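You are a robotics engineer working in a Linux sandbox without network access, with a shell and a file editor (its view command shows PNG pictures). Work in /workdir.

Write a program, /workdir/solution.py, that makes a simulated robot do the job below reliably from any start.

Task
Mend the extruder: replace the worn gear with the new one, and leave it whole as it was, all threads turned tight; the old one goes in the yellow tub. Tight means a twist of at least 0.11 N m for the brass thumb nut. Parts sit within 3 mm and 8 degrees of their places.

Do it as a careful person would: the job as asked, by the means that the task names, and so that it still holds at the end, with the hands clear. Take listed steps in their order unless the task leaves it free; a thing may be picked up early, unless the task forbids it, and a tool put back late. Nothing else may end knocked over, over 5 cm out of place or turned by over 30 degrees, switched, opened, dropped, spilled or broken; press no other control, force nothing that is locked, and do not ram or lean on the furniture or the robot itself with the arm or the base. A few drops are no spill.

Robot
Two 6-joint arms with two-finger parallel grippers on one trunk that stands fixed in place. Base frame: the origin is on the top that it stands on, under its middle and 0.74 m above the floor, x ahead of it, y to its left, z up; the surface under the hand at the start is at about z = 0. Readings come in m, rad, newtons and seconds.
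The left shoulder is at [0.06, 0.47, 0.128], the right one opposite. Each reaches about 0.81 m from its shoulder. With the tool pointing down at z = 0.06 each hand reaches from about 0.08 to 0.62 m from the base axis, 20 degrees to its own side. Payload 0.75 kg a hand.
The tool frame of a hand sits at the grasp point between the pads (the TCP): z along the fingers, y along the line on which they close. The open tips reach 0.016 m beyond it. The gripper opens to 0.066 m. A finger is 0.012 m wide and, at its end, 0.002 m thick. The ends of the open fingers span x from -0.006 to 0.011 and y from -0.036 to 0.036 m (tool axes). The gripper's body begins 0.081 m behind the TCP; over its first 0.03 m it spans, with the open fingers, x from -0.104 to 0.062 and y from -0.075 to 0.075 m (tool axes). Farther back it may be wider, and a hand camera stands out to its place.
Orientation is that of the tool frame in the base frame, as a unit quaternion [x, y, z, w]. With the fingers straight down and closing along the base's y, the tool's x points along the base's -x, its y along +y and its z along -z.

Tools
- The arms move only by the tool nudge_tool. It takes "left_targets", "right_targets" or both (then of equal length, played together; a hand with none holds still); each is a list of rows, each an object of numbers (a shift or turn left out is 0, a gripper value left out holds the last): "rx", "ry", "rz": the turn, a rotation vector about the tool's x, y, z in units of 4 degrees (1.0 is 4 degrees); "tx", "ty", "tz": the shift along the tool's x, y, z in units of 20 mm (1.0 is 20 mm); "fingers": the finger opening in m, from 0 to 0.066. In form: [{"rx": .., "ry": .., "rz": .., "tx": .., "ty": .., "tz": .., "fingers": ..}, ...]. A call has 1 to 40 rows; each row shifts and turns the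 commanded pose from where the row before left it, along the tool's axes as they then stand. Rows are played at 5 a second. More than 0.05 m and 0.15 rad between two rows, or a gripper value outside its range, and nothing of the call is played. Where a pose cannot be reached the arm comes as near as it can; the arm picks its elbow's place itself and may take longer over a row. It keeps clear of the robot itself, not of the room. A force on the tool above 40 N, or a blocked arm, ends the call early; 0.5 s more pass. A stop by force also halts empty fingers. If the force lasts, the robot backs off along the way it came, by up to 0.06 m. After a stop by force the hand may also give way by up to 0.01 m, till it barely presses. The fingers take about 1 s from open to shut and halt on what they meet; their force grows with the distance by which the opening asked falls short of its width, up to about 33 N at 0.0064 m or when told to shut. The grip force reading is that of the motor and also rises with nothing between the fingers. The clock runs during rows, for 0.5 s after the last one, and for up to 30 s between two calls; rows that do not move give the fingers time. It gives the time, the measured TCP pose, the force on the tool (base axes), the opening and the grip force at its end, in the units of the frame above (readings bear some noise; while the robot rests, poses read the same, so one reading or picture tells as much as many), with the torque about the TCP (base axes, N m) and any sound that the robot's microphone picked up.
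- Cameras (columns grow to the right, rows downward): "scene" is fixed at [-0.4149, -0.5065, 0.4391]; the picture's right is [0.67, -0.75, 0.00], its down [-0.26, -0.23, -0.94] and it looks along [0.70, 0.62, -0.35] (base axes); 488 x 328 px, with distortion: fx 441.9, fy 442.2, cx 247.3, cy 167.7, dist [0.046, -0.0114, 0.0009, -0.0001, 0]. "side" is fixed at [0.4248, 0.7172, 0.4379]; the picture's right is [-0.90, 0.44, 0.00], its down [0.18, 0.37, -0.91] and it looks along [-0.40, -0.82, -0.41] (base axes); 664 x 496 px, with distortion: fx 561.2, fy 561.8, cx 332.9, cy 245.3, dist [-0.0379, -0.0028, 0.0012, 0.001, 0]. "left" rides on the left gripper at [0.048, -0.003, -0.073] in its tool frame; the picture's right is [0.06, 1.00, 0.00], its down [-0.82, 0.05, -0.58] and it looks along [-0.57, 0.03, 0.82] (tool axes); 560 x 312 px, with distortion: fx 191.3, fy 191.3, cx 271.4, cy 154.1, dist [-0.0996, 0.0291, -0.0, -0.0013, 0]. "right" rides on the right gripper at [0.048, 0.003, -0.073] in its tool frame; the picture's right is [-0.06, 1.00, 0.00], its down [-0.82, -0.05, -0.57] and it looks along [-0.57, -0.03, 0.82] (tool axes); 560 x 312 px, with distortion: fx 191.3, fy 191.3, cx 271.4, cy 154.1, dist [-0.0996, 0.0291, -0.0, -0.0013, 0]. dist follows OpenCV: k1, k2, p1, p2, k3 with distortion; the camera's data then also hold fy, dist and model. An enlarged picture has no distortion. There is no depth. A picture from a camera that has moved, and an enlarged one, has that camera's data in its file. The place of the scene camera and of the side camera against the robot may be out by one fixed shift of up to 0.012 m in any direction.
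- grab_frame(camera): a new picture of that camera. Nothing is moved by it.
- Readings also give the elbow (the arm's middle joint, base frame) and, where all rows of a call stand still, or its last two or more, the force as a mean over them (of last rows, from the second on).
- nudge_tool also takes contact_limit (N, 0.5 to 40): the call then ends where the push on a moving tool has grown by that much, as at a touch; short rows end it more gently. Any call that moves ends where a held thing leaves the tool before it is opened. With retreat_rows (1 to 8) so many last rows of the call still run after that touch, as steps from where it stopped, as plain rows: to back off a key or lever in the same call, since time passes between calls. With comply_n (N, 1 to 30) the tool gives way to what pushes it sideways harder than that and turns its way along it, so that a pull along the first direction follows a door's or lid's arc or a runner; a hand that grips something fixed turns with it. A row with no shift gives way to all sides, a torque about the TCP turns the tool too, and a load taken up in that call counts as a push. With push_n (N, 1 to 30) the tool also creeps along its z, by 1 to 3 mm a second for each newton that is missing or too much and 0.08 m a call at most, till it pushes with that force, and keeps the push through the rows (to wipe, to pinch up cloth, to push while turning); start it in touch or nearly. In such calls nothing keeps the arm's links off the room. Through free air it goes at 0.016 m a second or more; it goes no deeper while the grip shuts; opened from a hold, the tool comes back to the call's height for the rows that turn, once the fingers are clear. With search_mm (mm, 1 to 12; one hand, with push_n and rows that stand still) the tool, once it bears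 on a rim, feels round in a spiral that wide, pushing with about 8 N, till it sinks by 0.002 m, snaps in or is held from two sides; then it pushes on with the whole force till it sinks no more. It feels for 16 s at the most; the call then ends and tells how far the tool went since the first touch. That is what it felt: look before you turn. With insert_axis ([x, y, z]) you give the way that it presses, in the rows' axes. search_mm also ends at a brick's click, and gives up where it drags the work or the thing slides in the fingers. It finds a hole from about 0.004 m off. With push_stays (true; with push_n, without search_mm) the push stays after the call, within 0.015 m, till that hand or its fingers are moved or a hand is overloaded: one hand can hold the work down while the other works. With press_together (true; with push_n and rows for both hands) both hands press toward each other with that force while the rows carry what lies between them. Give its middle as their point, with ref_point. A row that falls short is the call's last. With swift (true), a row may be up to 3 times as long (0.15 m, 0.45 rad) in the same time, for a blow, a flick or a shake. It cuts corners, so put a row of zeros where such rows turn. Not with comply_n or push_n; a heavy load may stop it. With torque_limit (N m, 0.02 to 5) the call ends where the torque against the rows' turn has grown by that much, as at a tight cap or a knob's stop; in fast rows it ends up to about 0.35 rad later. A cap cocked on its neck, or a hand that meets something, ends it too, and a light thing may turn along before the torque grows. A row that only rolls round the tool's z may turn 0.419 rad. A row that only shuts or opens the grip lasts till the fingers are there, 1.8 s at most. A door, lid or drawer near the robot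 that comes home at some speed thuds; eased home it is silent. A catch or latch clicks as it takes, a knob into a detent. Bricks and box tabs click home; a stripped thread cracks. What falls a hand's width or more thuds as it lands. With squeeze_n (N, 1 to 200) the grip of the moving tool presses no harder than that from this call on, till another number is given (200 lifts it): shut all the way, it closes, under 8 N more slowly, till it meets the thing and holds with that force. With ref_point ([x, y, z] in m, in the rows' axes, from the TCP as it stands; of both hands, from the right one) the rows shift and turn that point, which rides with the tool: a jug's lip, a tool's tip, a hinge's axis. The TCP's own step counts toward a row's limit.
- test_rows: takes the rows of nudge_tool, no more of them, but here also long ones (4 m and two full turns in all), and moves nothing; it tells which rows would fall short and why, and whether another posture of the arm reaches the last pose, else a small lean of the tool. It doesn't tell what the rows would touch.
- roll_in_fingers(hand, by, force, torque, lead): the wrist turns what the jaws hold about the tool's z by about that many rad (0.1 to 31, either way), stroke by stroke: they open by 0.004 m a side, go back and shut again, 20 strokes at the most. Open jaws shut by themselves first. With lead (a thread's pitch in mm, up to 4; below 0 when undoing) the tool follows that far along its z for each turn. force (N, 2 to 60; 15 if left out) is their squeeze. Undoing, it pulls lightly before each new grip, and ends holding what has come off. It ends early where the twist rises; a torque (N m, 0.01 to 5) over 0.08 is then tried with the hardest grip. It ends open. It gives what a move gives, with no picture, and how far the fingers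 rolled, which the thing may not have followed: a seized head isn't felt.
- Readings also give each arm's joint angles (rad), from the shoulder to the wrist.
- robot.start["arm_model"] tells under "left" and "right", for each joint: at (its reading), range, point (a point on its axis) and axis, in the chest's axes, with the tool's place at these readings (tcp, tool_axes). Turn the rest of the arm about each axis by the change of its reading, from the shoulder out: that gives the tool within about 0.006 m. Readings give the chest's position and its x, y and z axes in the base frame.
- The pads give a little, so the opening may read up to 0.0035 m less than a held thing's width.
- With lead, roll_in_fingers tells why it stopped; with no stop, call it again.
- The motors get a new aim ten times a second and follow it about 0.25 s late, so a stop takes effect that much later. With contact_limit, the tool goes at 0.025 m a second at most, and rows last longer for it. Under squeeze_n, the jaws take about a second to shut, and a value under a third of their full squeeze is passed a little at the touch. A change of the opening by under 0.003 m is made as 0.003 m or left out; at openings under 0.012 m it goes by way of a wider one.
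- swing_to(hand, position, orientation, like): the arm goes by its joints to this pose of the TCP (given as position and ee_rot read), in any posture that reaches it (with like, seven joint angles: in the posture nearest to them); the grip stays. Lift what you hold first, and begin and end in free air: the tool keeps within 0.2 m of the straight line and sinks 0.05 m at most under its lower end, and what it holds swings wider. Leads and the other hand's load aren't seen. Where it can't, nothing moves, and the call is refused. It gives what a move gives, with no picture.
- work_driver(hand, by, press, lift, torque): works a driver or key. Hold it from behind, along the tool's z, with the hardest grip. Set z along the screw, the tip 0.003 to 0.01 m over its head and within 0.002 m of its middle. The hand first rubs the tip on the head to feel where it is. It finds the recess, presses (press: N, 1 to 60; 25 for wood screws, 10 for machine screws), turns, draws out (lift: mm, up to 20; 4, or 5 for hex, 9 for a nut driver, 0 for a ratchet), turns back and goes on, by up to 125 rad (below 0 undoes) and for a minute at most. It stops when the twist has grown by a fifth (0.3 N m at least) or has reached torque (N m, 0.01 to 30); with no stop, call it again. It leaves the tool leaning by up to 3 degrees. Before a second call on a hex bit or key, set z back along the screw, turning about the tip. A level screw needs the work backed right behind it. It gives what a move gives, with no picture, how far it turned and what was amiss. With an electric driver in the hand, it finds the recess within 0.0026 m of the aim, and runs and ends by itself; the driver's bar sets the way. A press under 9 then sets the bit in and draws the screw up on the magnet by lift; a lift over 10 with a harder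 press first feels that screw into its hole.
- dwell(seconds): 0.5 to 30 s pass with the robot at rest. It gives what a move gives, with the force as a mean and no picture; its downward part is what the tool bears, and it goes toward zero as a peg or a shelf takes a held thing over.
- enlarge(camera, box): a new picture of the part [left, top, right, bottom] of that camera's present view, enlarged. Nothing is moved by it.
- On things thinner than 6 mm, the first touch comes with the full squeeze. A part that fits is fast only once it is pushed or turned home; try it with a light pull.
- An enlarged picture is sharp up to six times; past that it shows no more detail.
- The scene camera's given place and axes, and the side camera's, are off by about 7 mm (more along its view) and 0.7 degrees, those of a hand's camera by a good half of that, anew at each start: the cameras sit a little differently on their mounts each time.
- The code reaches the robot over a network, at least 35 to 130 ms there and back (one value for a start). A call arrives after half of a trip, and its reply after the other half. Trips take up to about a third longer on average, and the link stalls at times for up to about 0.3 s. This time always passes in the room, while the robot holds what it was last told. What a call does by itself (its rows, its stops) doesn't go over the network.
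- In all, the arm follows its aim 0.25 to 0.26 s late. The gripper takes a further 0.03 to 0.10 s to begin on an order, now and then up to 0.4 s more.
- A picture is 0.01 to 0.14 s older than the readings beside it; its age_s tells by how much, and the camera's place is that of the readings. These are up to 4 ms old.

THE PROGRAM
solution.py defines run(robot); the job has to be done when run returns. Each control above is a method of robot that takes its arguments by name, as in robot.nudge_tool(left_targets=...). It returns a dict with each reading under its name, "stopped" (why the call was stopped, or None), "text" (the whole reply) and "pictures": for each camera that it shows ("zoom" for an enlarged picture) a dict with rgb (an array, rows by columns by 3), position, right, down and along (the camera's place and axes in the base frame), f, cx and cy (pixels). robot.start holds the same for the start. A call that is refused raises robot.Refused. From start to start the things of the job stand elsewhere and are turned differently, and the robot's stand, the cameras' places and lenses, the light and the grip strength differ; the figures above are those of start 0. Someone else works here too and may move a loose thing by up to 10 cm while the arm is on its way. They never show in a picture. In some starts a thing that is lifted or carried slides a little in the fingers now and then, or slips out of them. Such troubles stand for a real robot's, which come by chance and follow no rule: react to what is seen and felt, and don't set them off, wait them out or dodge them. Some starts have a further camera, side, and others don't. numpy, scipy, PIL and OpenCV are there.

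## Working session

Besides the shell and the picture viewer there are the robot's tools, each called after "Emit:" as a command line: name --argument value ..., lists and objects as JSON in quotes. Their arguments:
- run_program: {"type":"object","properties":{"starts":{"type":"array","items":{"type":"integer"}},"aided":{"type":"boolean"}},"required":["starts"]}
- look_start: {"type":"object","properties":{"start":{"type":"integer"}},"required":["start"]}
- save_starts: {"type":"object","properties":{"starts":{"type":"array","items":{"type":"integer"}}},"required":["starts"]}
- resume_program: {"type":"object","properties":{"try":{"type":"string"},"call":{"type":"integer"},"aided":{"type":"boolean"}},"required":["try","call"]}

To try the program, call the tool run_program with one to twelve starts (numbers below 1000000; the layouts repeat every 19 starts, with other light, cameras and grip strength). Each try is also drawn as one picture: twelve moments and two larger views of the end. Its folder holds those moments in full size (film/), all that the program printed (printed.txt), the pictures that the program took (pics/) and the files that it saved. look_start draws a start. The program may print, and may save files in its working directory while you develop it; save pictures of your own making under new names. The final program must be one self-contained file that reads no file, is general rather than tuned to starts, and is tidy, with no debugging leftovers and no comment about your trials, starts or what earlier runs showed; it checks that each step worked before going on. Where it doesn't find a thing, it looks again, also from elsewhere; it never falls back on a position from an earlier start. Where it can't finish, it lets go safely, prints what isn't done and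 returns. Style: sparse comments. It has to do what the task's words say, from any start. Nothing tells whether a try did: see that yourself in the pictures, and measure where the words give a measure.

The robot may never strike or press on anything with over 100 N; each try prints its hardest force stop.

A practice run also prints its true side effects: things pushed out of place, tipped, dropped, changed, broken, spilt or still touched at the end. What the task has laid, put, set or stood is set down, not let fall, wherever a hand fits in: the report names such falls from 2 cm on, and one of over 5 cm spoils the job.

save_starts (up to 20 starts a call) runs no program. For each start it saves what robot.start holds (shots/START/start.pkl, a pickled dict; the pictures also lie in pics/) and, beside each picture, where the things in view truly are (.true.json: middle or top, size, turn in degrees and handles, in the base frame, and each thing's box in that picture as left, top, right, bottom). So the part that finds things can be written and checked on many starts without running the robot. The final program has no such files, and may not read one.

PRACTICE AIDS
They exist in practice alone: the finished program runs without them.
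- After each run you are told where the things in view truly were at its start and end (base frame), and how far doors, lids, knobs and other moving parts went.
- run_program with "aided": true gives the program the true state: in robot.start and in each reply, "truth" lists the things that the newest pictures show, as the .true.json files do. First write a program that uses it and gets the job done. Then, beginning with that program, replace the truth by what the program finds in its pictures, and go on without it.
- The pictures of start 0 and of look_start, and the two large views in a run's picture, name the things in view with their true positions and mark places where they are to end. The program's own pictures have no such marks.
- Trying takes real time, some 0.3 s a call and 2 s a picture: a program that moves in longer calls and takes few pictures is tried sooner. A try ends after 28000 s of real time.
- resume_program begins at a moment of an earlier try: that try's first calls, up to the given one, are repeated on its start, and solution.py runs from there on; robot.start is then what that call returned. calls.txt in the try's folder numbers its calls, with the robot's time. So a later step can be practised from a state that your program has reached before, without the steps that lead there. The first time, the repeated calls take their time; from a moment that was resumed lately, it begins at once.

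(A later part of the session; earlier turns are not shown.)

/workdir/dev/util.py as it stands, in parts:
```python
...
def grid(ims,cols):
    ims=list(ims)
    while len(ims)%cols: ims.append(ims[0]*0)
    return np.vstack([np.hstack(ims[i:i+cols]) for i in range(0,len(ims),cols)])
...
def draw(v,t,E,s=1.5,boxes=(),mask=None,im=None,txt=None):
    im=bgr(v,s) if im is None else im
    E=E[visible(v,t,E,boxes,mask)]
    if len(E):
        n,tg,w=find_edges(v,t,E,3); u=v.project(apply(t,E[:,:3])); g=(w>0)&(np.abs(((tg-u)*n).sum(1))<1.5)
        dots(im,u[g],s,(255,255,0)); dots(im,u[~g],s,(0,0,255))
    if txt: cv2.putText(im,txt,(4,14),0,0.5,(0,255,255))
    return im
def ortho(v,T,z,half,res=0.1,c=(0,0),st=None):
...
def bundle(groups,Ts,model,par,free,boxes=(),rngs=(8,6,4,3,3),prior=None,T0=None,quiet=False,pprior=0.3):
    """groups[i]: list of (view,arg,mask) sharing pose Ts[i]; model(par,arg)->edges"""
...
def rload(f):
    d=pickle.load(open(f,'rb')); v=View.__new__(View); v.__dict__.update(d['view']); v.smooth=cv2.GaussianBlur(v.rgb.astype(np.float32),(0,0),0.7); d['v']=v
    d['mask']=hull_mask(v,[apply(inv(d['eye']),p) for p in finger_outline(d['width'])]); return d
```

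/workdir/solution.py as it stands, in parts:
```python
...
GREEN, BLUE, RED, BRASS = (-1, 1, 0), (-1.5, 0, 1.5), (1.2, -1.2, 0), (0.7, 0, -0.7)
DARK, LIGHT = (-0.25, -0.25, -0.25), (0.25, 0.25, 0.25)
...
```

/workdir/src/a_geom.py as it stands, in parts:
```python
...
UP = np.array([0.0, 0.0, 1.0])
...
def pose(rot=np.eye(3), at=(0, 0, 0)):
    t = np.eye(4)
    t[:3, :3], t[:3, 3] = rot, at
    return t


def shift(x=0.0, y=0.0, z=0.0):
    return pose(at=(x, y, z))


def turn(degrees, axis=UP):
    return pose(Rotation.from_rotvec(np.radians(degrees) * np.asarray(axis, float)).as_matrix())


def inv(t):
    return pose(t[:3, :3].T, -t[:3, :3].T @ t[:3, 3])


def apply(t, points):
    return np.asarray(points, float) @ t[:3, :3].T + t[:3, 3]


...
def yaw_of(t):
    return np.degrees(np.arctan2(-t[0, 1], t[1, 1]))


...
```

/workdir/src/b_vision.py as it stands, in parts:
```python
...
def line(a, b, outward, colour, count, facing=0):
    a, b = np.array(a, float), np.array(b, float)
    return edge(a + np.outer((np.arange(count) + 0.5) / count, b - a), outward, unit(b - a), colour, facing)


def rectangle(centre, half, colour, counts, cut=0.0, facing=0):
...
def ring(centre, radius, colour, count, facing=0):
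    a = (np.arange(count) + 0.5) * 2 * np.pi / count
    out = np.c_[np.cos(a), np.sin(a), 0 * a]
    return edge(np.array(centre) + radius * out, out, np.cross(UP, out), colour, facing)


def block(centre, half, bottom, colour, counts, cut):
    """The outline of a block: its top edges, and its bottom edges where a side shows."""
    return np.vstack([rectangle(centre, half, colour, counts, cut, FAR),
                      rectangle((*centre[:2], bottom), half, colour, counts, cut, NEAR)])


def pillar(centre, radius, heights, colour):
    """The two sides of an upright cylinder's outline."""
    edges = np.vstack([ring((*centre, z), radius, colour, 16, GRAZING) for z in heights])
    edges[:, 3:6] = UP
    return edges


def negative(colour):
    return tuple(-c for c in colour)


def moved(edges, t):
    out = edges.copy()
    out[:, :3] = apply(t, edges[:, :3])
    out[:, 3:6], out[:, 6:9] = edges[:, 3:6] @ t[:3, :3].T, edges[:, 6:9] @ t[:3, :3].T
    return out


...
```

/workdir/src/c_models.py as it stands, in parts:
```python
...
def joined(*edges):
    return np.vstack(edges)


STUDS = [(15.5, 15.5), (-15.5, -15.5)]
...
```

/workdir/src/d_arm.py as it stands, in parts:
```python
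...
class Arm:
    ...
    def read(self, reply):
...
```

View /workdir/pics/m.png

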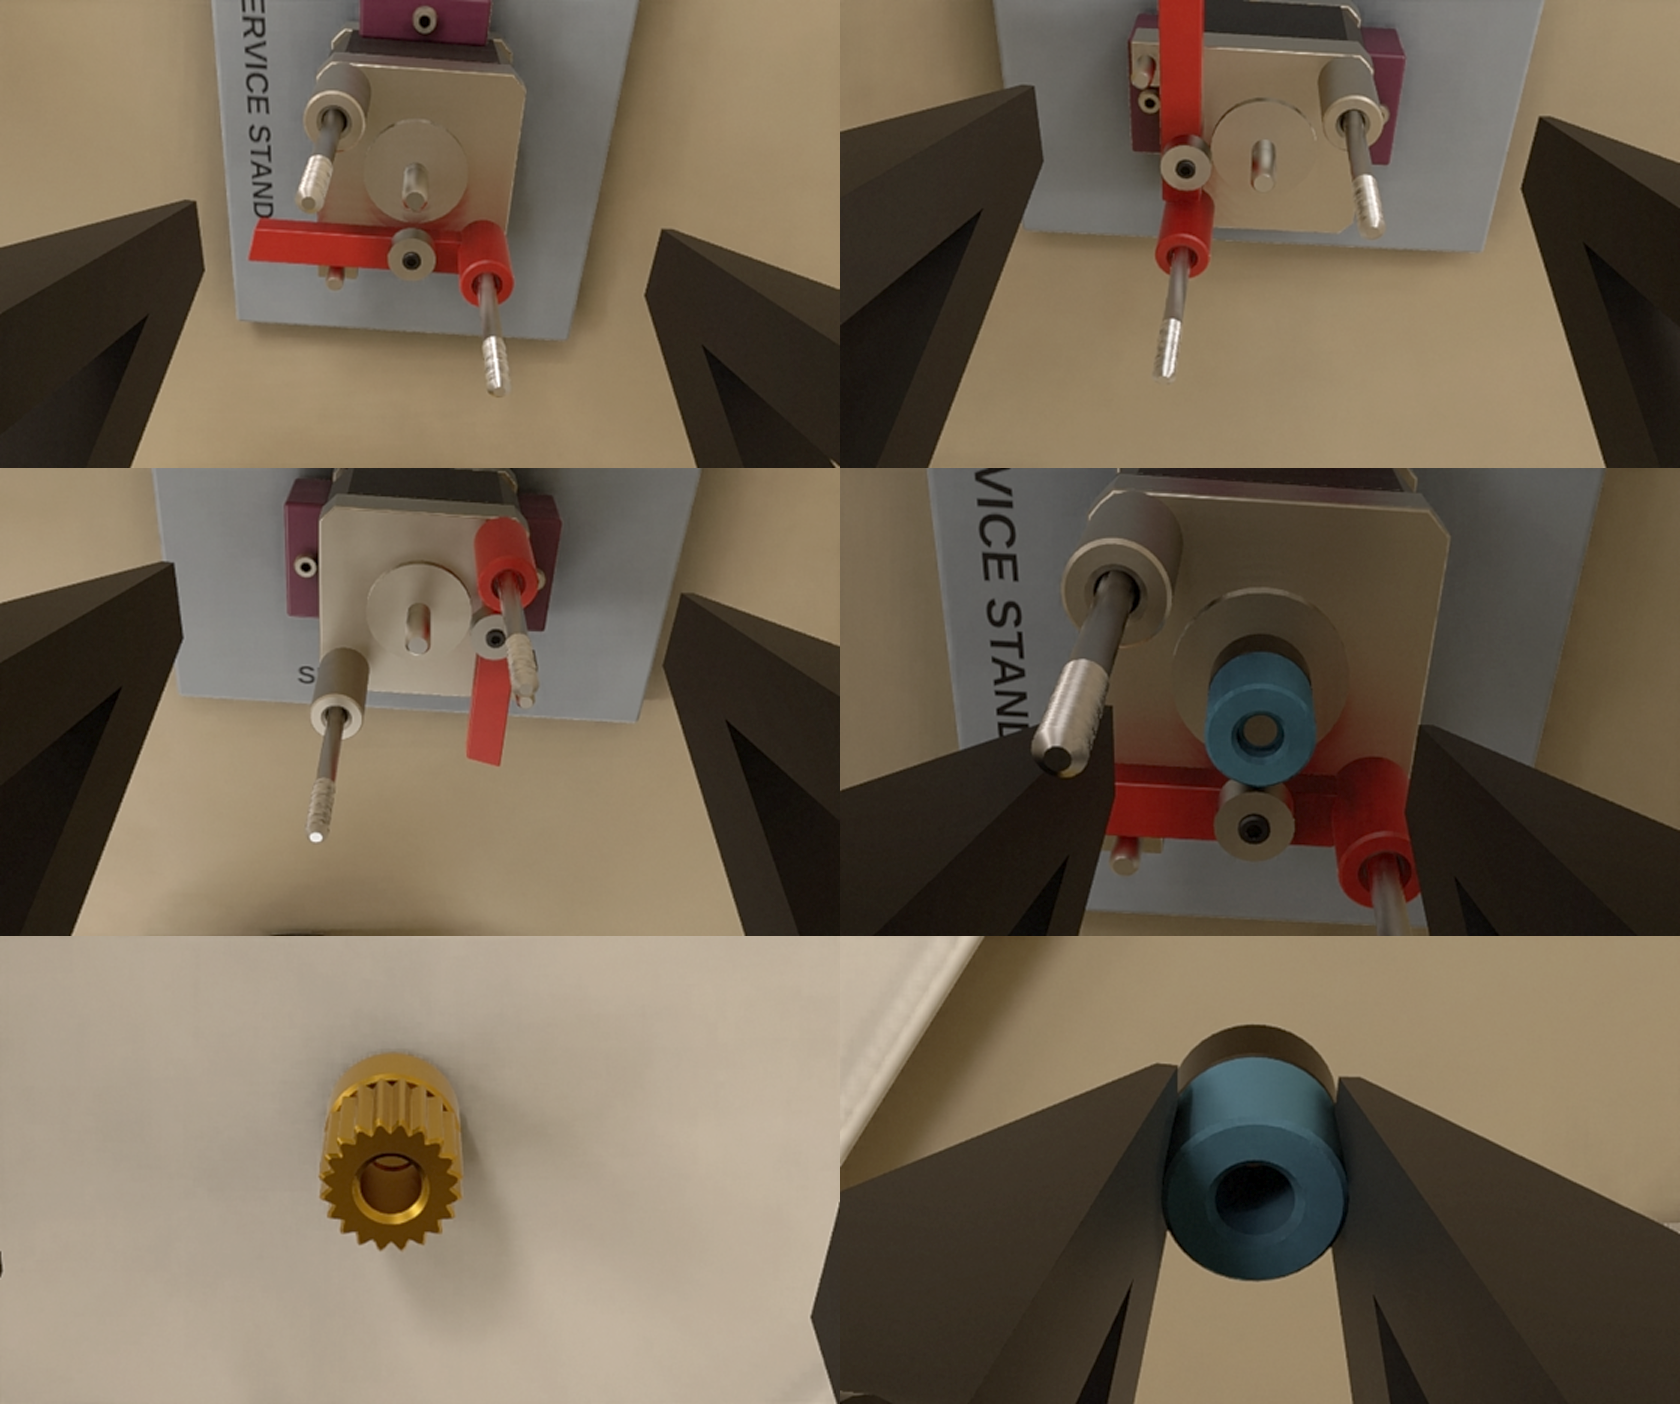

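```bash
cd /workdir; cat > /tmp/t.py <<'E'
exec(open('/workdir/dev/util.py').read())
I4=np.eye(4)
P=dict(px=65.2,py=50.2,cx=26.5,cw=4.5,ch=14,cz=29,m=21,mz=50,hr=5.5,hz=70,sr=5.5,sz=70,si=3.0,s=15.5,r1=1.9,r2=2.3,bx=15.5,by=0,bz=62,br=4.5,bi=1.8,lx0=12,lx1=19,lz=58,ly=-36,scz=31,scr=1.2,tz=106,tr=1.2)
def model(p,arg):
    e=[rectangle((0,0,10),(p['px'],p['py']),BLUE,(30,24),4,FAR)]
    e+=[block((x*p['cx'],0,p['cz']),(p['cw'],p['ch']),10,RED,(4,12),1.5) for x in (1,-1)]
    e+=[ring((x*p['cx'],0,p['scz']),p['scr'],DARK,6) for x in (1,-1)]
    e+=[rectangle((0,0,p['mz']),(p['m'],p['m']),negative(BLUE),(12,12),5,FAR)]
    s=p['s']
    e+=[ring((s,s,p['hz']),p['hr'],RED,16,FAR),pillar((s,s),p['hr'],(60,63,66,69),RED)]
    e+=[ring((-s,-s,p['sz']),p['sr'],EITHER,16,FAR),pillar((-s,-s),p['sr'],(57,60,63,66,69),EITHER)]
    e+=[ring((p['bx'],p['by'],p['bz']+1),p['bi'],DARK,8),ring((p['bx'],p['by'],p['bz']),p['br'],negative(RED),12)]
    e+=[line((p['lx0'],-34,50),(p['lx0'],-8,50),(-1,0,0),RED,8,NEAR),line((p['lx0'],-34,p['lz']),(p['lx0'],-8,p['lz']),(-1,0,0),RED,8,FAR),
        line((p['lx1'],-34,50),(p['lx1'],-8,50),(1,0,0),RED,8,NEAR),line((p['lx1'],-34,p['lz']),(p['lx1'],-8,p['lz']),(1,0,0),RED,8,FAR),line((13,p['ly'],p['lz']),(18,p['ly'],p['lz']),(0,-1,0),RED,3,FAR)]
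    for k in (1,-1):
        e+=[pillar((k*s,k*s),p['r1'],np.arange(78,92,2.5),EITHER),pillar((k*s,k*s),p['r2'],np.arange(96,104,1.5),EITHER)]
    return joined(*e)
B=[(I4,(-20.5,-20.5,10),(20.5,20.5,49.5)),(I4,(12.5,-35,51),(18.5,10,57))]
fs=[('runs/016_start7/%ds.pkl'%i,'runs/016_start7/%dbare.pkl'%(i+1)) for i in range(110,123,2)]+[('runs/015_start7/%03ds.pkl'%i,glob.glob('runs/015_start7/%03dgear*.pkl'%(i+1))[0]) for i in range(82,91,2)]
G=[];T=[];D=[]
for f in fs:
    ds=[rload(x) for x in f]; G.append([(d['v'],None,d['mask']) for d in ds]); T.append(ds[0]['fit']); D.append(ds)
free=[k for k in P if k not in('px','tz','tr','s')]
T,P=bundle(G,T,model,P,[],B,(8,6,4))
T,P=bundle(G,T,model,P,free,B,(6,4,4,3,3))
for ds,t in zip(D,T):
    S=ds[0]['v'].pose@t; print(S[:3,3],'%.2f'%yaw_of(S),np.degrees(S[:2,2]))
cv2.imwrite('pics/m.png',grid([draw(D[i][1]['v'],T[i],model(P,None),1.5,B,D[i][1]['mask']) for i in (1,2,3,5,8,11)],2))
pickle.dump((fs,T,P),open('/tmp/bare.pkl','wb'))
E
python3 /tmp/t.py
```

```text
share mean 0.71 min 0.58 rms 0.58
py=50.13(0.01), cx=26.39(0.01), cw=4.43(0.02), ch=13.55(0.02), cz=29.67(0.09), m=21.10(0.02), mz=48.91(0.07), hr=5.47(0.01), hz=69.32(0.06), sr=5.41(0.01), sz=69.13(0.09), si=3.00(0.73), r1=1.71(0.01), r2=1.86(0.01), bx=15.55(0.03), by=0.14(0.01), bz=59.98(0.06), br=5.11(0.02), bi=1.97(0.01), lx0=12.98(0.04), lx1=20.94(0.03), lz=54.99(0.08), ly=-34.96(0.73), scz=31.76(0.11), scr=1.03(0.02)
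share mean 0.83 min 0.70 rms 0.47
[222.49  16.5   -0.12] -77.14 [-0.19  0.11]
[222.7   16.09   0.15] -76.76 [-0.24  0.11]
[222.78  16.32   0.23] -76.94 [-0.19  0.11]
[222.93  16.74   0.54] -76.97 [-0.27 -0.12]
[223.06  15.45   0.33] -76.77 [-0.22  0.2 ]
[221.78  15.66  -0.13] -76.64 [0.04 0.19]
[222.59  15.45   0.08] -77.05 [-0.09  0.22]
[222.39  16.22  -0.04] -77.25 [-0.15  0.28]
[222.75  16.32   0.54] -77.27 [-0.26 -0.08]
[221.35  15.44  -0.01] -76.94 [0.09 0.23]
[222.99  15.93   0.34] -77.08 [-0.22  0.12]
[223.    15.72   0.74] -76.66 [-0.3   0.07]
```

View /workdir/pics/m.png

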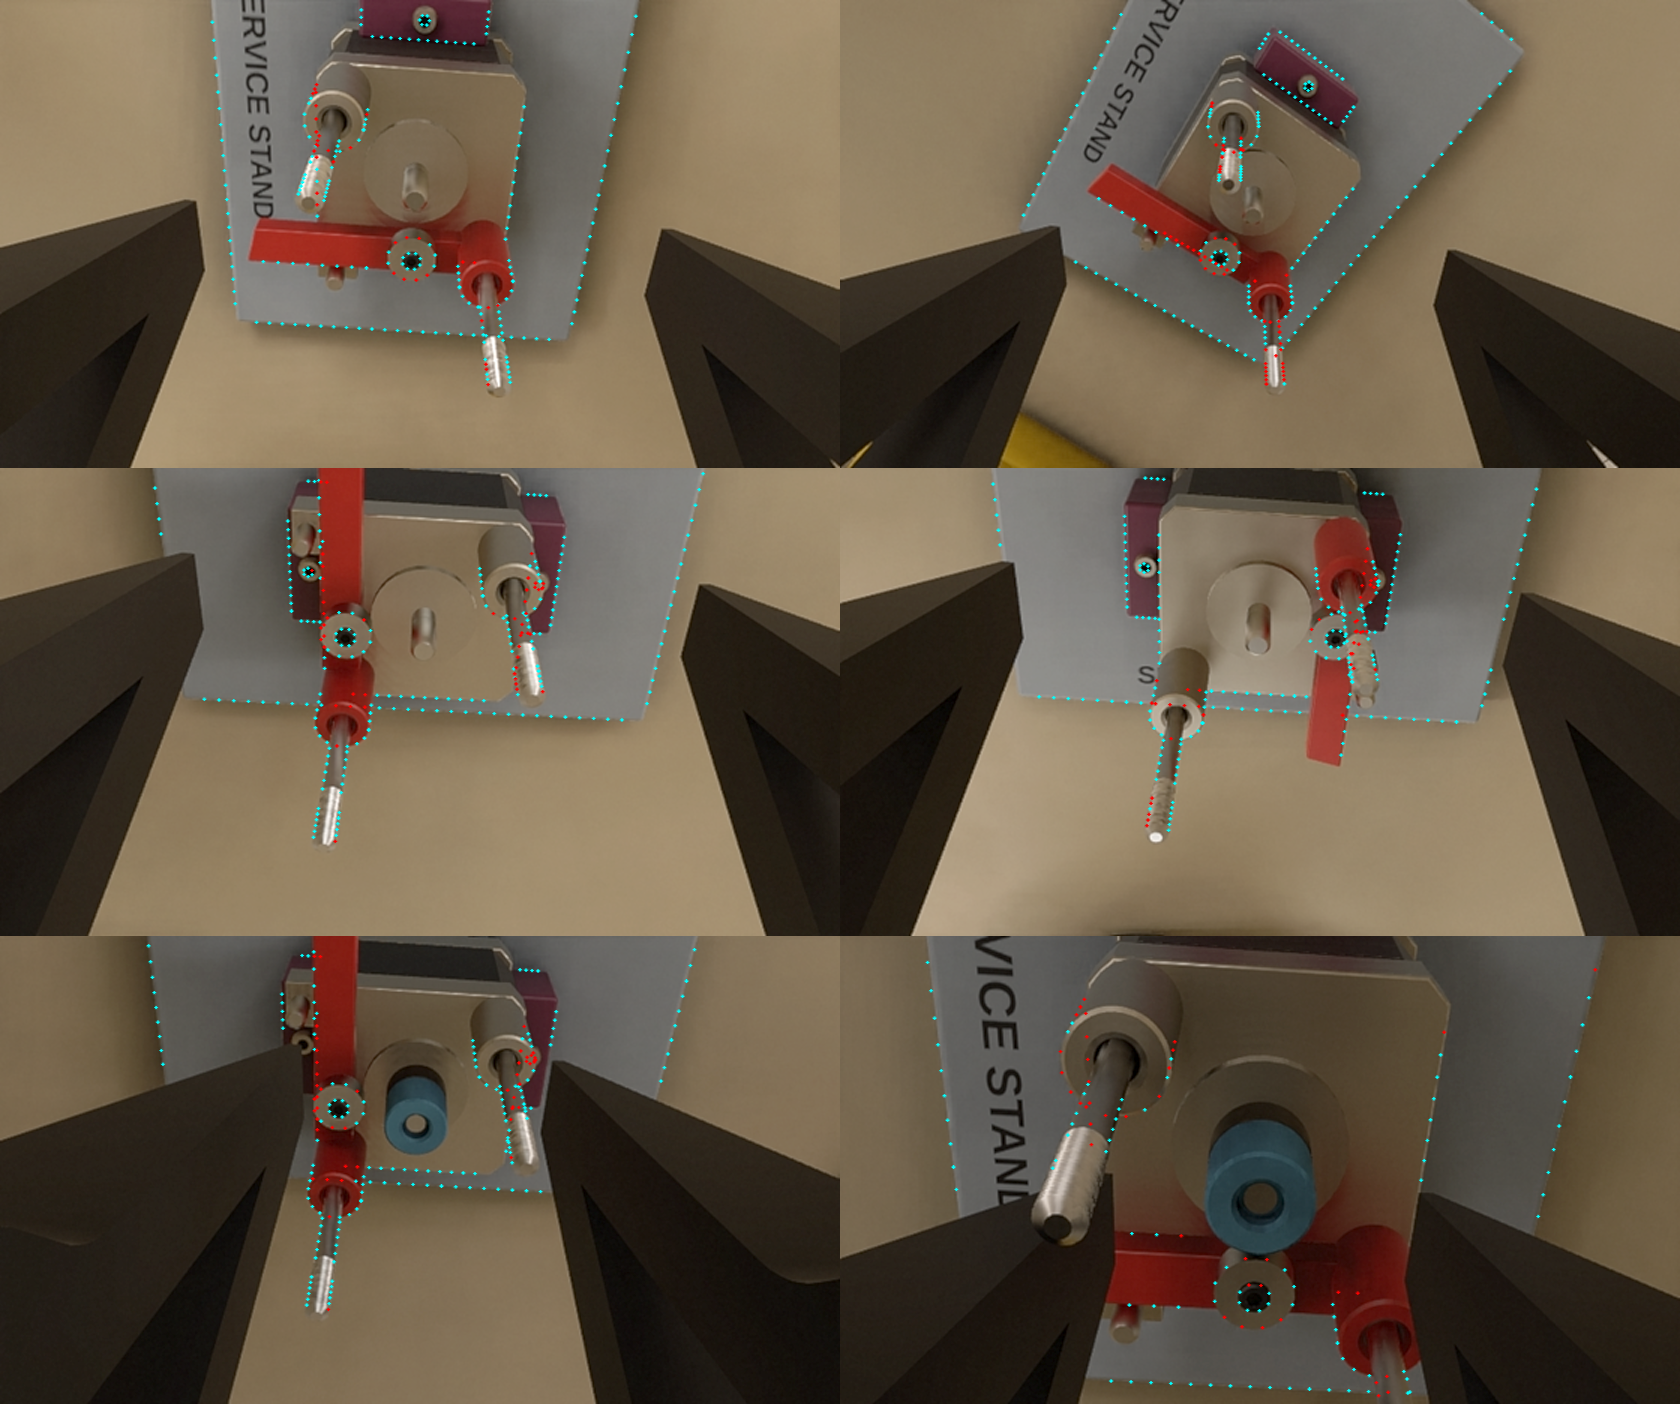

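```bash
cd /workdir; cat > /tmp/t.py <<'E'
exec(open('/workdir/dev/util.py').read())
I4=np.eye(4)
BASE=joined(rectangle((0,0,10),(65.2,50.13),BLUE,(30,24),4,FAR),*[block((x,0,29.7),(4.43,13.55),10,RED,(4,12),1.5) for x in (26.4,-26.4)],*[ring((x,0,31.8),1.03,DARK,6) for x in (26.4,-26.4)])
P=dict(rz=81.7,ro=4.5,ri=2.9,s=15.5,fp=4.85,fw=0.8,fl=20.7,fs=10,fz=82,bh=20.8,bz=73)
def sink(p):
    e=[ring((x*p['s'],y*p['s'],p['rz']),p['ro'],EITHER,12,FAR) for x in (1,-1) for y in (1,-1)]
    e+=[ring((x*p['s'],y*p['s'],p['rz']),p['ri'],DARK,12) for x in (1,-1) for y in (1,-1)]
    e+=[rectangle((0,i*p['fp'],p['fz']),(p['fl'] if abs(i)<2 else p['fs'],p['fw']),LIGHT,(6 if abs(i)<2 else 4,1),0.75) for i in range(-4,5)]
    return joined(*e)
def model(p,arg):
    return joined(BASE,sink(p),*[pillar(s,1.71,np.arange(84,93,2),EITHER) for s in STUDS])
B=[(I4,(-20.5,-20.5,10),(20.5,20.5,74))]
fs=[('runs/015_start7/%03ds.pkl'%i,glob.glob('runs/015_start7/%03dsink*.pkl'%(i+1))[0]) for i in range(64,71,2)]
G=[];T=[];D=[]
for f in fs:
    ds=[rload(x) for x in f]; G.append([(d['v'],None,d['mask']) for d in ds]); T.append(ds[0]['fit']); D.append(ds)
    S=ds[0]['v'].pose@T[-1]; m=apply(S,(0,0,20)); T[-1]=inv(ds[0]['v'].pose)@shift(*m)@turn(yaw_of(S))@turn(0.2,(0,-1,0))@shift(z=-20)
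T,P=bundle(G,T,lambda p,a:BASE,P,[],B,(8,6,4),prior=(5,5,5,.05,.05,3))
cv2.imwrite('pics/m.png',grid([ortho(D[i][1]['v'],T[i],82,26,0.08) for i in range(4)],2))
E
python3 /tmp/t.py
```

```text
share mean 0.97 min 0.91 rms 0.35
```

View /workdir/pics/m.png

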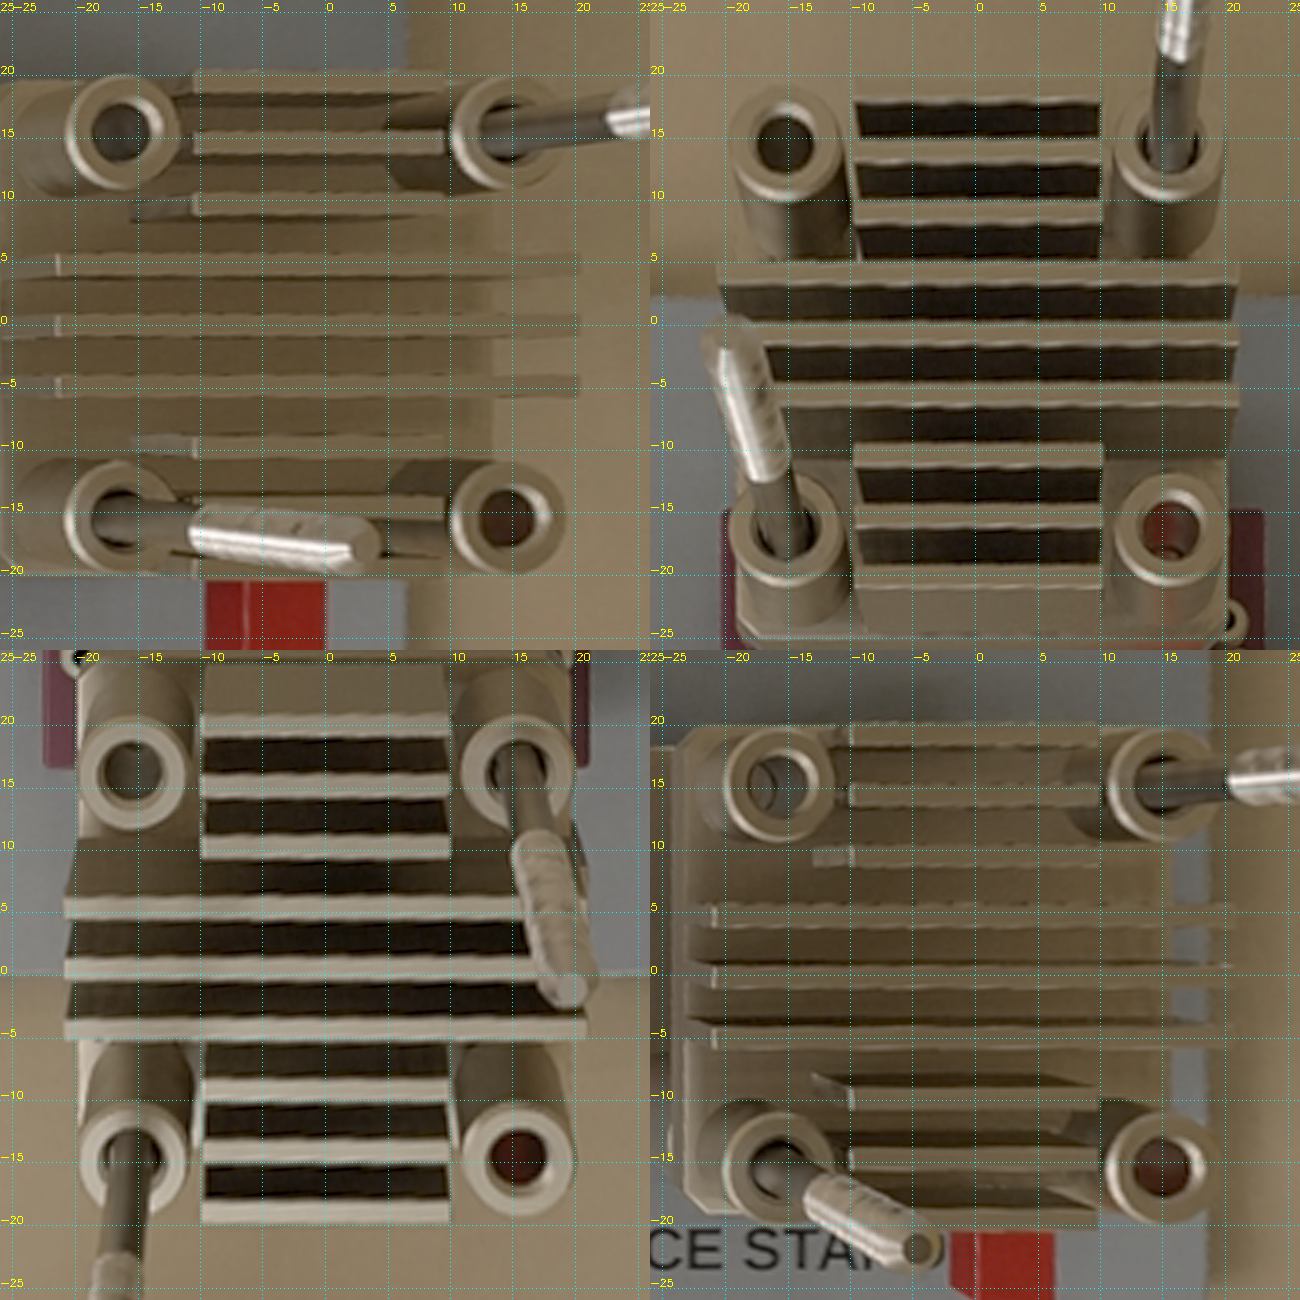

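```bash
cd /workdir; cat > /tmp/t.py <<'E'
exec(open('/workdir/dev/util.py').read())
I4=np.eye(4)
P=dict(px=65.2,py=50.13,pz=10.3,cx=26.4,cw=4.43,ch=13.55,cz=30,scz=32,scr=1.03,m=21.1,mz=49.3,bandz=44,hr=5.45,hz=69.5,r1=1.71,s=15.5,
 rz=81.7,ro=4.5,ri=2.4,riz=81,ss=15.5,fp=4.85,fw=0.8,fl=20.7,fs=10,fz=81.7,sx=0,sy=0,
 fh=20.8,ft=91.6,fb=82.3,lr=8,lz=91.5,dr=2.3,fx=0,fy=0,
 gh=20.87,gt=98,gb=92.3,gx=0,gy=0,gp=5,gw=1.43,gz=98,nr=9.71,nz=110.4,nb=101,nbr=9.5,ni=2.3,niz=110,
 wr=6,wz=67.6,wb=58,wi=2.7,wiz=67.3)
def sink(p):
    e=[ring((x*p['ss'],y*p['ss'],p['rz']),p['ro'],LIGHT,12) for x in (1,-1) for y in (1,-1)]
    e+=[ring((x*p['ss'],y*p['ss'],p['riz']),p['ri'],DARK,12) for x in (1,-1) for y in (1,-1)]
    e+=[rectangle((0,i*p['fp'],p['fz']),(p['fl'] if abs(i)<2 else p['fs'],p['fw']),LIGHT,(6 if abs(i)<2 else 4,1),0.75) for i in range(-4,5)]
    return joined(*e)
def fan(p): return joined(block((0,0,p['ft']),(p['fh'],)*2,p['fb'],DARK,(16,16),4),ring((0,0,p['lz']),p['lr'],LIGHT,24),ring((0,0,p['lz']),p['dr'],BLUE,12))
def guard(p): return joined(block((0,0,p['gt']),(p['gh'],)*2,p['gb'],GREEN,(16,16),4),*[rectangle((0,p['gp']*i,p['gz']),((16.8,15.8,10.8,8.8)[abs(i)],p['gw']),negative(GREEN),(6,1),1) for i in range(-3,4)])
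def nut(p): return joined(ring((0,0,p['nz']),p['nr'],BRASS,40,FAR),ring((0,0,p['nb']),p['nbr'],BRASS,40,NEAR),ring((0,0,p['niz']),p['ni'],DARK,12))
def worn(p): return joined(ring((0,0,p['wz']),p['wr'],BLUE,24,FAR),ring((0,0,p['wb']),p['wr'],BLUE,24,NEAR))
def model(p,arg):
    level,nuts=arg; s=p['s']
    e=[rectangle((0,0,p['pz']),(p['px'],p['py']),BLUE,(30,24),4,FAR)]
    e+=[block((x*p['cx'],0,p['cz']),(p['cw'],p['ch']),10,RED,(4,12),1.5) for x in (1,-1)]
    e+=[ring((x*p['cx'],0,p['scz']),p['scr'],DARK,6) for x in (1,-1)]
    e+=[rectangle((0,0,p['mz']),(p['m'],p['m']),negative(BLUE),(12,12),5,FAR)]
    band=rectangle((0,0,p['bandz']),(p['m'],p['m']),DARK,(12,12),6,NEAR); band[:,6:9]=0.05*band[:,6:9]+UP; e.append(band)
    if level<=0:
        for k in (1,-1): e+=[ring((k*s,k*s,p['hz']),p['hr'],EITHER,16,FAR),pillar((k*s,k*s),p['hr'],(60,63,66,69),EITHER)]
    if level<=1: e+=[pillar((k*s,k*s),p['r1'],np.arange(84 if level==1 else 74,93,2),EITHER) for k in (1,-1)]
    if level==0: e.append(worn(p))
    if level==1: e.append(moved(sink(p),shift(p['sx'],p['sy'])))
    if level==2: e.append(moved(fan(p),shift(p['fx'],p['fy'])))
    if level==3: e.append(moved(guard(p),shift(p['gx'],p['gy'])))
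    e+=[moved(nut(p),shift(*STUDS[i])) for i in nuts]
    return joined(*e)
def B(arg):
    level,nuts=arg
    b=[(I4,(-20.3,-20.3,10),(20.3,20.3,48.5)),(I4,(13,-35,50),(21,10,56))]
    if level>0: b.append((I4,(-20.3,-20.3,70),(20.3,20.3,(0,80,91,97.5)[level])))
    b+=[(shift(*STUDS[i]),(-7,-7,102),(7,7,109.5)) for i in nuts]
    b+=[(shift(*s),(-2,-2,70),(2,2,105)) for s in STUDS if level<3]
    return b
groups=[]
R='runs/015_start7/'
for i in range(110,123,2): groups.append((['runs/016_start7/%ds.pkl'%i,'runs/016_start7/%dbare.pkl'%(i+1)],(-1,())))
for lv,i0 in ((0,82),(1,64),(2,46),(3,28)):
    for i in range(i0,i0+7,2): groups.append(([R+'%03ds.pkl'%i,glob.glob(R+'%03d*_on.pkl'%(i+1))[0]],(lv,())))
for i in range(4): groups.append(([R+'%03ds.pkl'%i],(3,(0,1))))
for s in (4,11):
    for f in sorted(glob.glob('runs/009_start%d/[lr]*.pkl'%s))[::3]: groups.append(([f],(3,(0,1))))
G=[];T=[];D=[]
for f,arg in groups:
    try: ds=[rload(x) for x in f]; t=ds[0]['fit']
    except Exception as ex: print(f,ex); continue
    if arg[0]<3:
        S=ds[0]['v'].pose@t; m=apply(S,(0,0,20)); t=inv(ds[0]['v'].pose)@shift(*m)@turn(yaw_of(S))@turn(0.2,(0,-1,0))@shift(z=-20)
    G.append([(d['v'],arg,d['mask']) for d in ds]); T.append(t); D.append(ds)
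print(len(G))
T,P=bundle(G,T,model,P,[],B,(8,6,4),prior=(5,5,5,.2,.2,3))
free=[k for k in P if k not in('s','gz')]
T,P=bundle(G,T,model,P,free,B,(6,4,3,3))
for g,ds,t in zip(G,D,T):
    S=ds[0]['v'].pose@t; print(g[0][1],S[:3,3],'%.2f'%yaw_of(S),np.degrees(S[:2,2]))
cv2.imwrite('pics/m.png',grid([draw(D[i][-1]['v'],T[i],model(P,G[i][0][1]),1,B(G[i][0][1]),D[i][-1]['mask']) for i in (1,3,7,9,11,12,14,15,16,19,24,26)],3))
pickle.dump((groups,T,P),open('/tmp/all.pkl','wb'))
E
time python3 /tmp/t.py
```

```text
47

share mean 0.90 min 0.53 rms 0.48
px=66.03(0.03), py=50.82(0.02), pz=8.24(0.07), cx=26.68(0.01), cw=4.62(0.01), ch=14.01(0.02), cz=27.91(0.07), scz=30.46(0.06), scr=0.96(0.02), m=21.24(0.01), mz=48.32(0.06), bandz=40.69(0.05), hr=5.40(0.01), hz=69.04(0.06), r1=1.71(0.73), rz=80.75(0.07), ro=4.57(0.01), ri=2.45(0.01), riz=80.63(0.07), ss=15.69(0.01), fp=4.92(0.00), fw=0.94(0.01), fl=21.26(0.03), fs=10.16(0.02), fz=81.19(0.07), sx=-0.16(0.04), sy=0.04(0.04), fh=21.12(0.02), ft=90.98(0.07), fb=81.53(0.09), lr=8.15(0.01), lz=90.84(0.08), dr=2.31(0.01), fx=-0.07(0.04), fy=0.03(0.04), gh=21.06(0.01), gt=97.46(0.03), gb=92.10(0.03), gx=-0.04(0.01), gy=0.00(0.01), gp=5.03(0.00), gw=1.42(0.00), nr=9.64(0.02), nz=110.45(0.05), nb=102.26(0.07), nbr=9.48(0.03), ni=2.21(0.01), niz=110.18(0.04), wr=6.28(0.03), wz=66.47(0.09), wb=57.14(0.10), wi=2.70(0.73), wiz=67.30(0.73)
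share mean 0.93 min 0.79 rms 0.34
(-1, ()) [222.89  15.07  -1.39] -77.13 [-0.23  0.28]
(-1, ()) [222.89  15.34  -0.79] -76.77 [-0.18  0.24]
(-1, ()) [223.37  15.83  -0.77] -76.94 [-0.29  0.19]
(-1, ()) [223.77  16.95  -0.2 ] -77.03 [-0.49 -0.16]
(-1, ()) [223.36  14.49  -0.64] -76.77 [-0.25  0.34]
(-1, ()) [220.96  15.45  -0.89] -76.72 [0.21 0.14]
(-1, ()) [222.9   14.46  -0.93] -77.06 [-0.1   0.36]
(0, ()) [222.74  14.87  -1.15] -77.27 [-0.17  0.42]
(0, ()) [223.59  16.57  -0.31] -77.32 [-0.41 -0.14]
(0, ()) [220.51  15.24  -0.74] -77.04 [0.23 0.19]
(0, ()) [223.03  15.2   -0.51] -77.10 [-0.2   0.18]
(1, ()) [222.02  14.8   -1.48] -77.21 [-0.13  0.36]
(1, ()) [223.34  16.72  -0.37] -77.15 [-0.37 -0.21]
(1, ()) [220.05  14.91  -0.57] -77.01 [0.18 0.17]
(1, ()) [222.73  14.93  -0.45] -77.12 [-0.21  0.12]
(2, ()) [221.45  14.77  -1.04] -77.41 [-0.2   0.39]
(2, ()) [222.49  16.6   -0.06] -77.38 [-0.32 -0.12]
(2, ()) [219.44  15.47  -1.06] -77.18 [0.37 0.11]
(2, ()) [222.37  15.42  -0.65] -77.26 [-0.19  0.11]
(3, ()) [221.52  15.24  -1.46] -77.59 [-0.43  0.87]
(3, ()) [223.58  16.9   -0.38] -77.50 [-0.62 -0.1 ]
(3, ()) [219.41  15.4   -0.46] -77.17 [0.47 0.23]
(3, ()) [221.66  14.53  -0.37] -77.36 [-0.23  0.49]
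(3, (0, 1)) [200.61  11.43  -0.27] -75.34 [3.34 1.32]
(3, (0, 1)) [219.2   20.85   1.26] -75.84 [ 0.22 -0.5 ]
(3, (0, 1)) [217.26  19.63   0.44] -77.51 [ 0.74 -0.97]
(3, (0, 1)) [218.81  18.54   1.05] -78.50 [ 0.55 -0.84]
(3, (0, 1)) [222.35 -47.74  -1.53] -102.00 [-2.26  0.19]
(3, (0, 1)) [215.69 -56.7    0.9 ] -103.34 [-2.5   0.98]
(3, (0, 1)) [225.66 -47.82  -2.74] -101.69 [-2.22  0.15]
(3, (0, 1)) [224.47 -42.55   0.03] -102.01 [-2.48 -0.21]
(3, (0, 1)) [221.56 -48.48  -1.63] -102.27 [-2.25  0.22]
(3, (0, 1)) [221.13 -50.73  -3.55] -102.03 [-1.84  1.22]
(3, (0, 1)) [214.76 -46.1   -1.9 ] -101.22 [-1.54  0.92]
(3, (0, 1)) [222.71 -51.7   -5.57] -102.31 [-1.77  1.24]
(3, (0, 1)) [221.16 -45.77  -0.85] -101.69 [-2.77  2.17]
(3, (0, 1)) [220.   -50.14  -4.82] -101.98 [-1.79  1.15]
(3, (0, 1)) [166.16 -16.94  -8.95] -131.17 [-0.85 -0.71]
(3, (0, 1)) [162.99 -24.29  -8.84] -130.82 [-1.13 -0.04]
(3, (0, 1)) [166.13 -16.27 -10.3 ] -130.99 [-0.89 -0.75]
(3, (0, 1)) [169.2  -20.15  -6.66] -131.14 [-0.74 -0.81]
(3, (0, 1)) [164.92 -17.39  -9.05] -131.34 [-0.82 -0.63]
(3, (0, 1)) [171.91 -24.    -8.61] -125.75 [-2.37  0.46]
(3, (0, 1)) [156.28 -11.11  -6.47] -125.67 [-2.   -0.69]
(3, (0, 1)) [172.37 -25.02 -10.21] -126.01 [-2.23  0.4 ]
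(3, (0, 1)) [175.71 -24.05  -5.96] -125.54 [-2.56  1.35]
(3, (0, 1)) [168.87 -23.38  -8.93] -125.65 [-2.26  0.31]
real	0m19.782s
user	0m25.876s
sys	0m0.350s
```

View /workdir/pics/m.png

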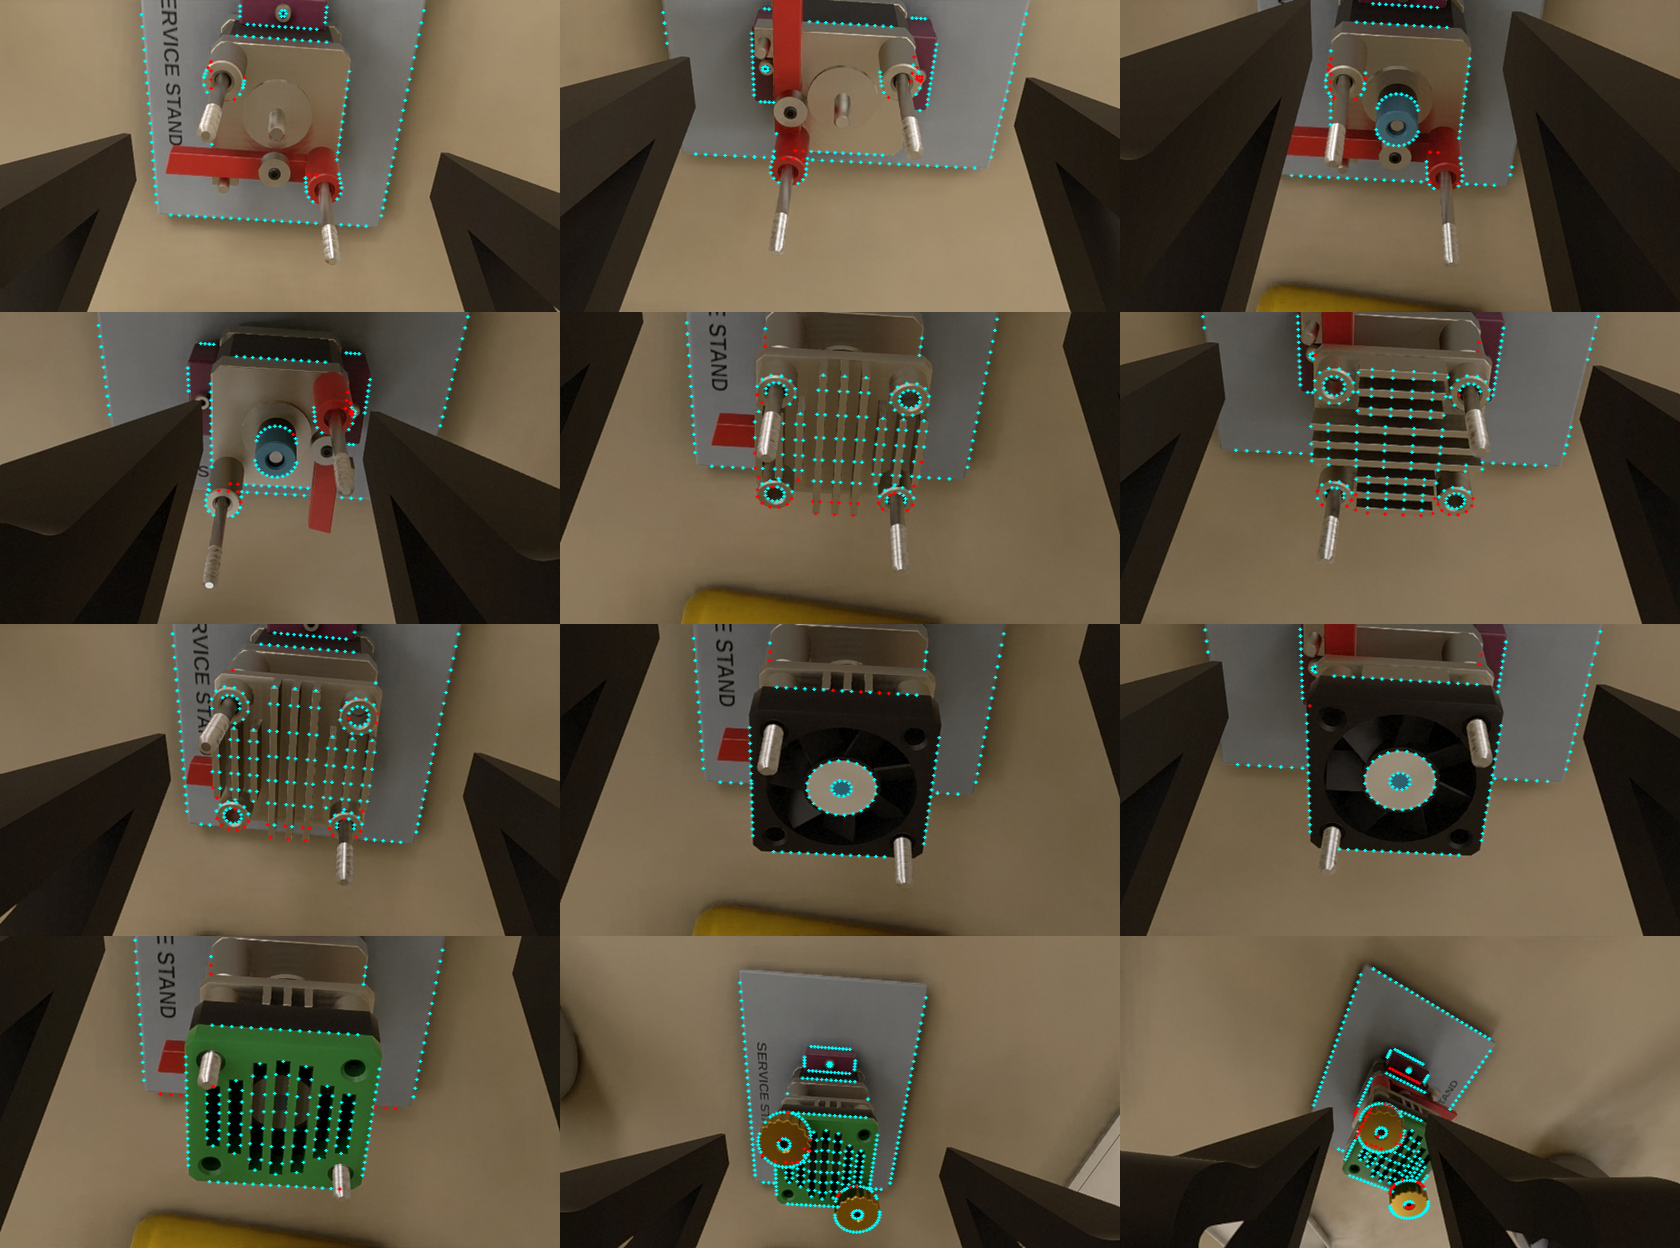

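```bash
cd /workdir; python3 - <<'E'
s=open('/tmp/t.py').read()
s=s.replace("(-2,-2,70),(2,2,105)","(-1.1,-1.1,70),(1.1,1.1,105)").replace("if k not in('s','gz')","if k not in('ss','gz')")
s=s.replace("pillar((k*s,k*s),p['r1']","pillar((k*p['st'],k*p['st']),p['r1']").replace("moved(nut(p),shift(*STUDS[i]))","moved(nut(p),shift(*np.sign(STUDS[i])*p['ns']))").replace("r1=1.71,","r1=1.71,st=15.5,ns=15.5,").replace("bandz=44","bandz=41.5")
s=s.replace("    S=ds[0]['v'].pose@t; print(g[0][1]","    S=ds[0]['v'].pose@t; g[0][1][1] or print(g[0][1]")
open('/tmp/t.py','w').write(s)
E
python3 /tmp/t.py; cp /tmp/t.py dev/bundle_all.py
```

```text
47

share mean 0.90 min 0.70 rms 0.45
px=65.93(0.03), py=50.74(0.03), pz=8.25(0.07), cx=26.63(0.01), cw=4.60(0.01), ch=13.97(0.02), cz=28.05(0.07), scz=30.59(0.06), scr=0.96(0.02), m=21.22(0.02), mz=48.35(0.06), bandz=40.88(0.05), hr=5.46(0.01), hz=68.77(0.06), r1=1.76(0.01), st=15.62(0.01), ns=15.46(0.01), s=15.66(0.01), rz=81.10(0.06), ro=4.51(0.01), ri=2.45(0.01), riz=81.02(0.06), fp=4.89(0.00), fw=0.93(0.01), fl=21.11(0.03), fs=10.09(0.02), fz=81.54(0.06), sx=-0.16(0.02), sy=-0.00(0.02), fh=21.06(0.02), ft=91.00(0.07), fb=81.62(0.09), lr=8.12(0.01), lz=90.89(0.08), dr=2.30(0.01), fx=-0.08(0.04), fy=0.03(0.04), gh=21.01(0.01), gt=97.45(0.03), gb=92.12(0.03), gx=-0.05(0.01), gy=0.00(0.01), gp=5.02(0.00), gw=1.42(0.00), nr=9.63(0.02), nz=110.41(0.05), nb=102.26(0.07), nbr=9.46(0.03), ni=2.21(0.01), niz=110.16(0.04), wr=6.26(0.03), wz=66.53(0.08), wb=57.17(0.10), wi=2.70(0.73), wiz=67.30(0.73)
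share mean 0.91 min 0.79 rms 0.37
(-1, ()) [222.83  15.29  -1.04] -77.14 [-0.3  0.3]
(-1, ()) [222.87  15.45  -0.49] -76.77 [-0.27  0.25]
(-1, ()) [223.31  15.9   -0.52] -76.97 [-0.34  0.2 ]
(-1, ()) [223.67  16.94   0.01] -76.99 [-0.55 -0.14]
(-1, ()) [223.31  14.64  -0.33] -76.79 [-0.31  0.36]
(-1, ()) [221.07  15.47  -0.64] -76.69 [0.23 0.22]
(-1, ()) [222.85  14.61  -0.61] -77.06 [-0.18  0.38]
(0, ()) [222.72  15.09  -0.82] -77.24 [-0.27  0.43]
(0, ()) [223.47  16.55  -0.04] -77.26 [-0.48 -0.13]
(0, ()) [220.65  15.26  -0.49] -76.98 [0.24 0.26]
(0, ()) [223.03  15.3   -0.25] -77.14 [-0.23  0.2 ]
(1, ()) [221.95  15.07  -1.08] -77.24 [-0.14  0.57]
(1, ()) [223.11  16.65   0.05] -77.14 [-0.52 -0.25]
(1, ()) [220.19  14.95  -0.29] -77.06 [0.41 0.24]
(1, ()) [222.72  15.    -0.05] -77.13 [-0.19  0.34]
(2, ()) [221.4   14.98  -0.71] -77.41 [-0.21  0.44]
(2, ()) [222.35  16.56   0.25] -77.38 [-0.38 -0.13]
(2, ()) [219.59  15.51  -0.75] -77.18 [0.43 0.12]
(2, ()) [222.36  15.51  -0.36] -77.26 [-0.2   0.16]
(3, ()) [221.47  15.47  -1.16] -77.59 [-0.44  0.89]
(3, ()) [223.46  16.88  -0.11] -77.50 [-0.66 -0.11]
(3, ()) [219.53  15.43  -0.18] -77.17 [0.51 0.24]
(3, ()) [221.63  14.63  -0.11] -77.36 [-0.25  0.52]
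```

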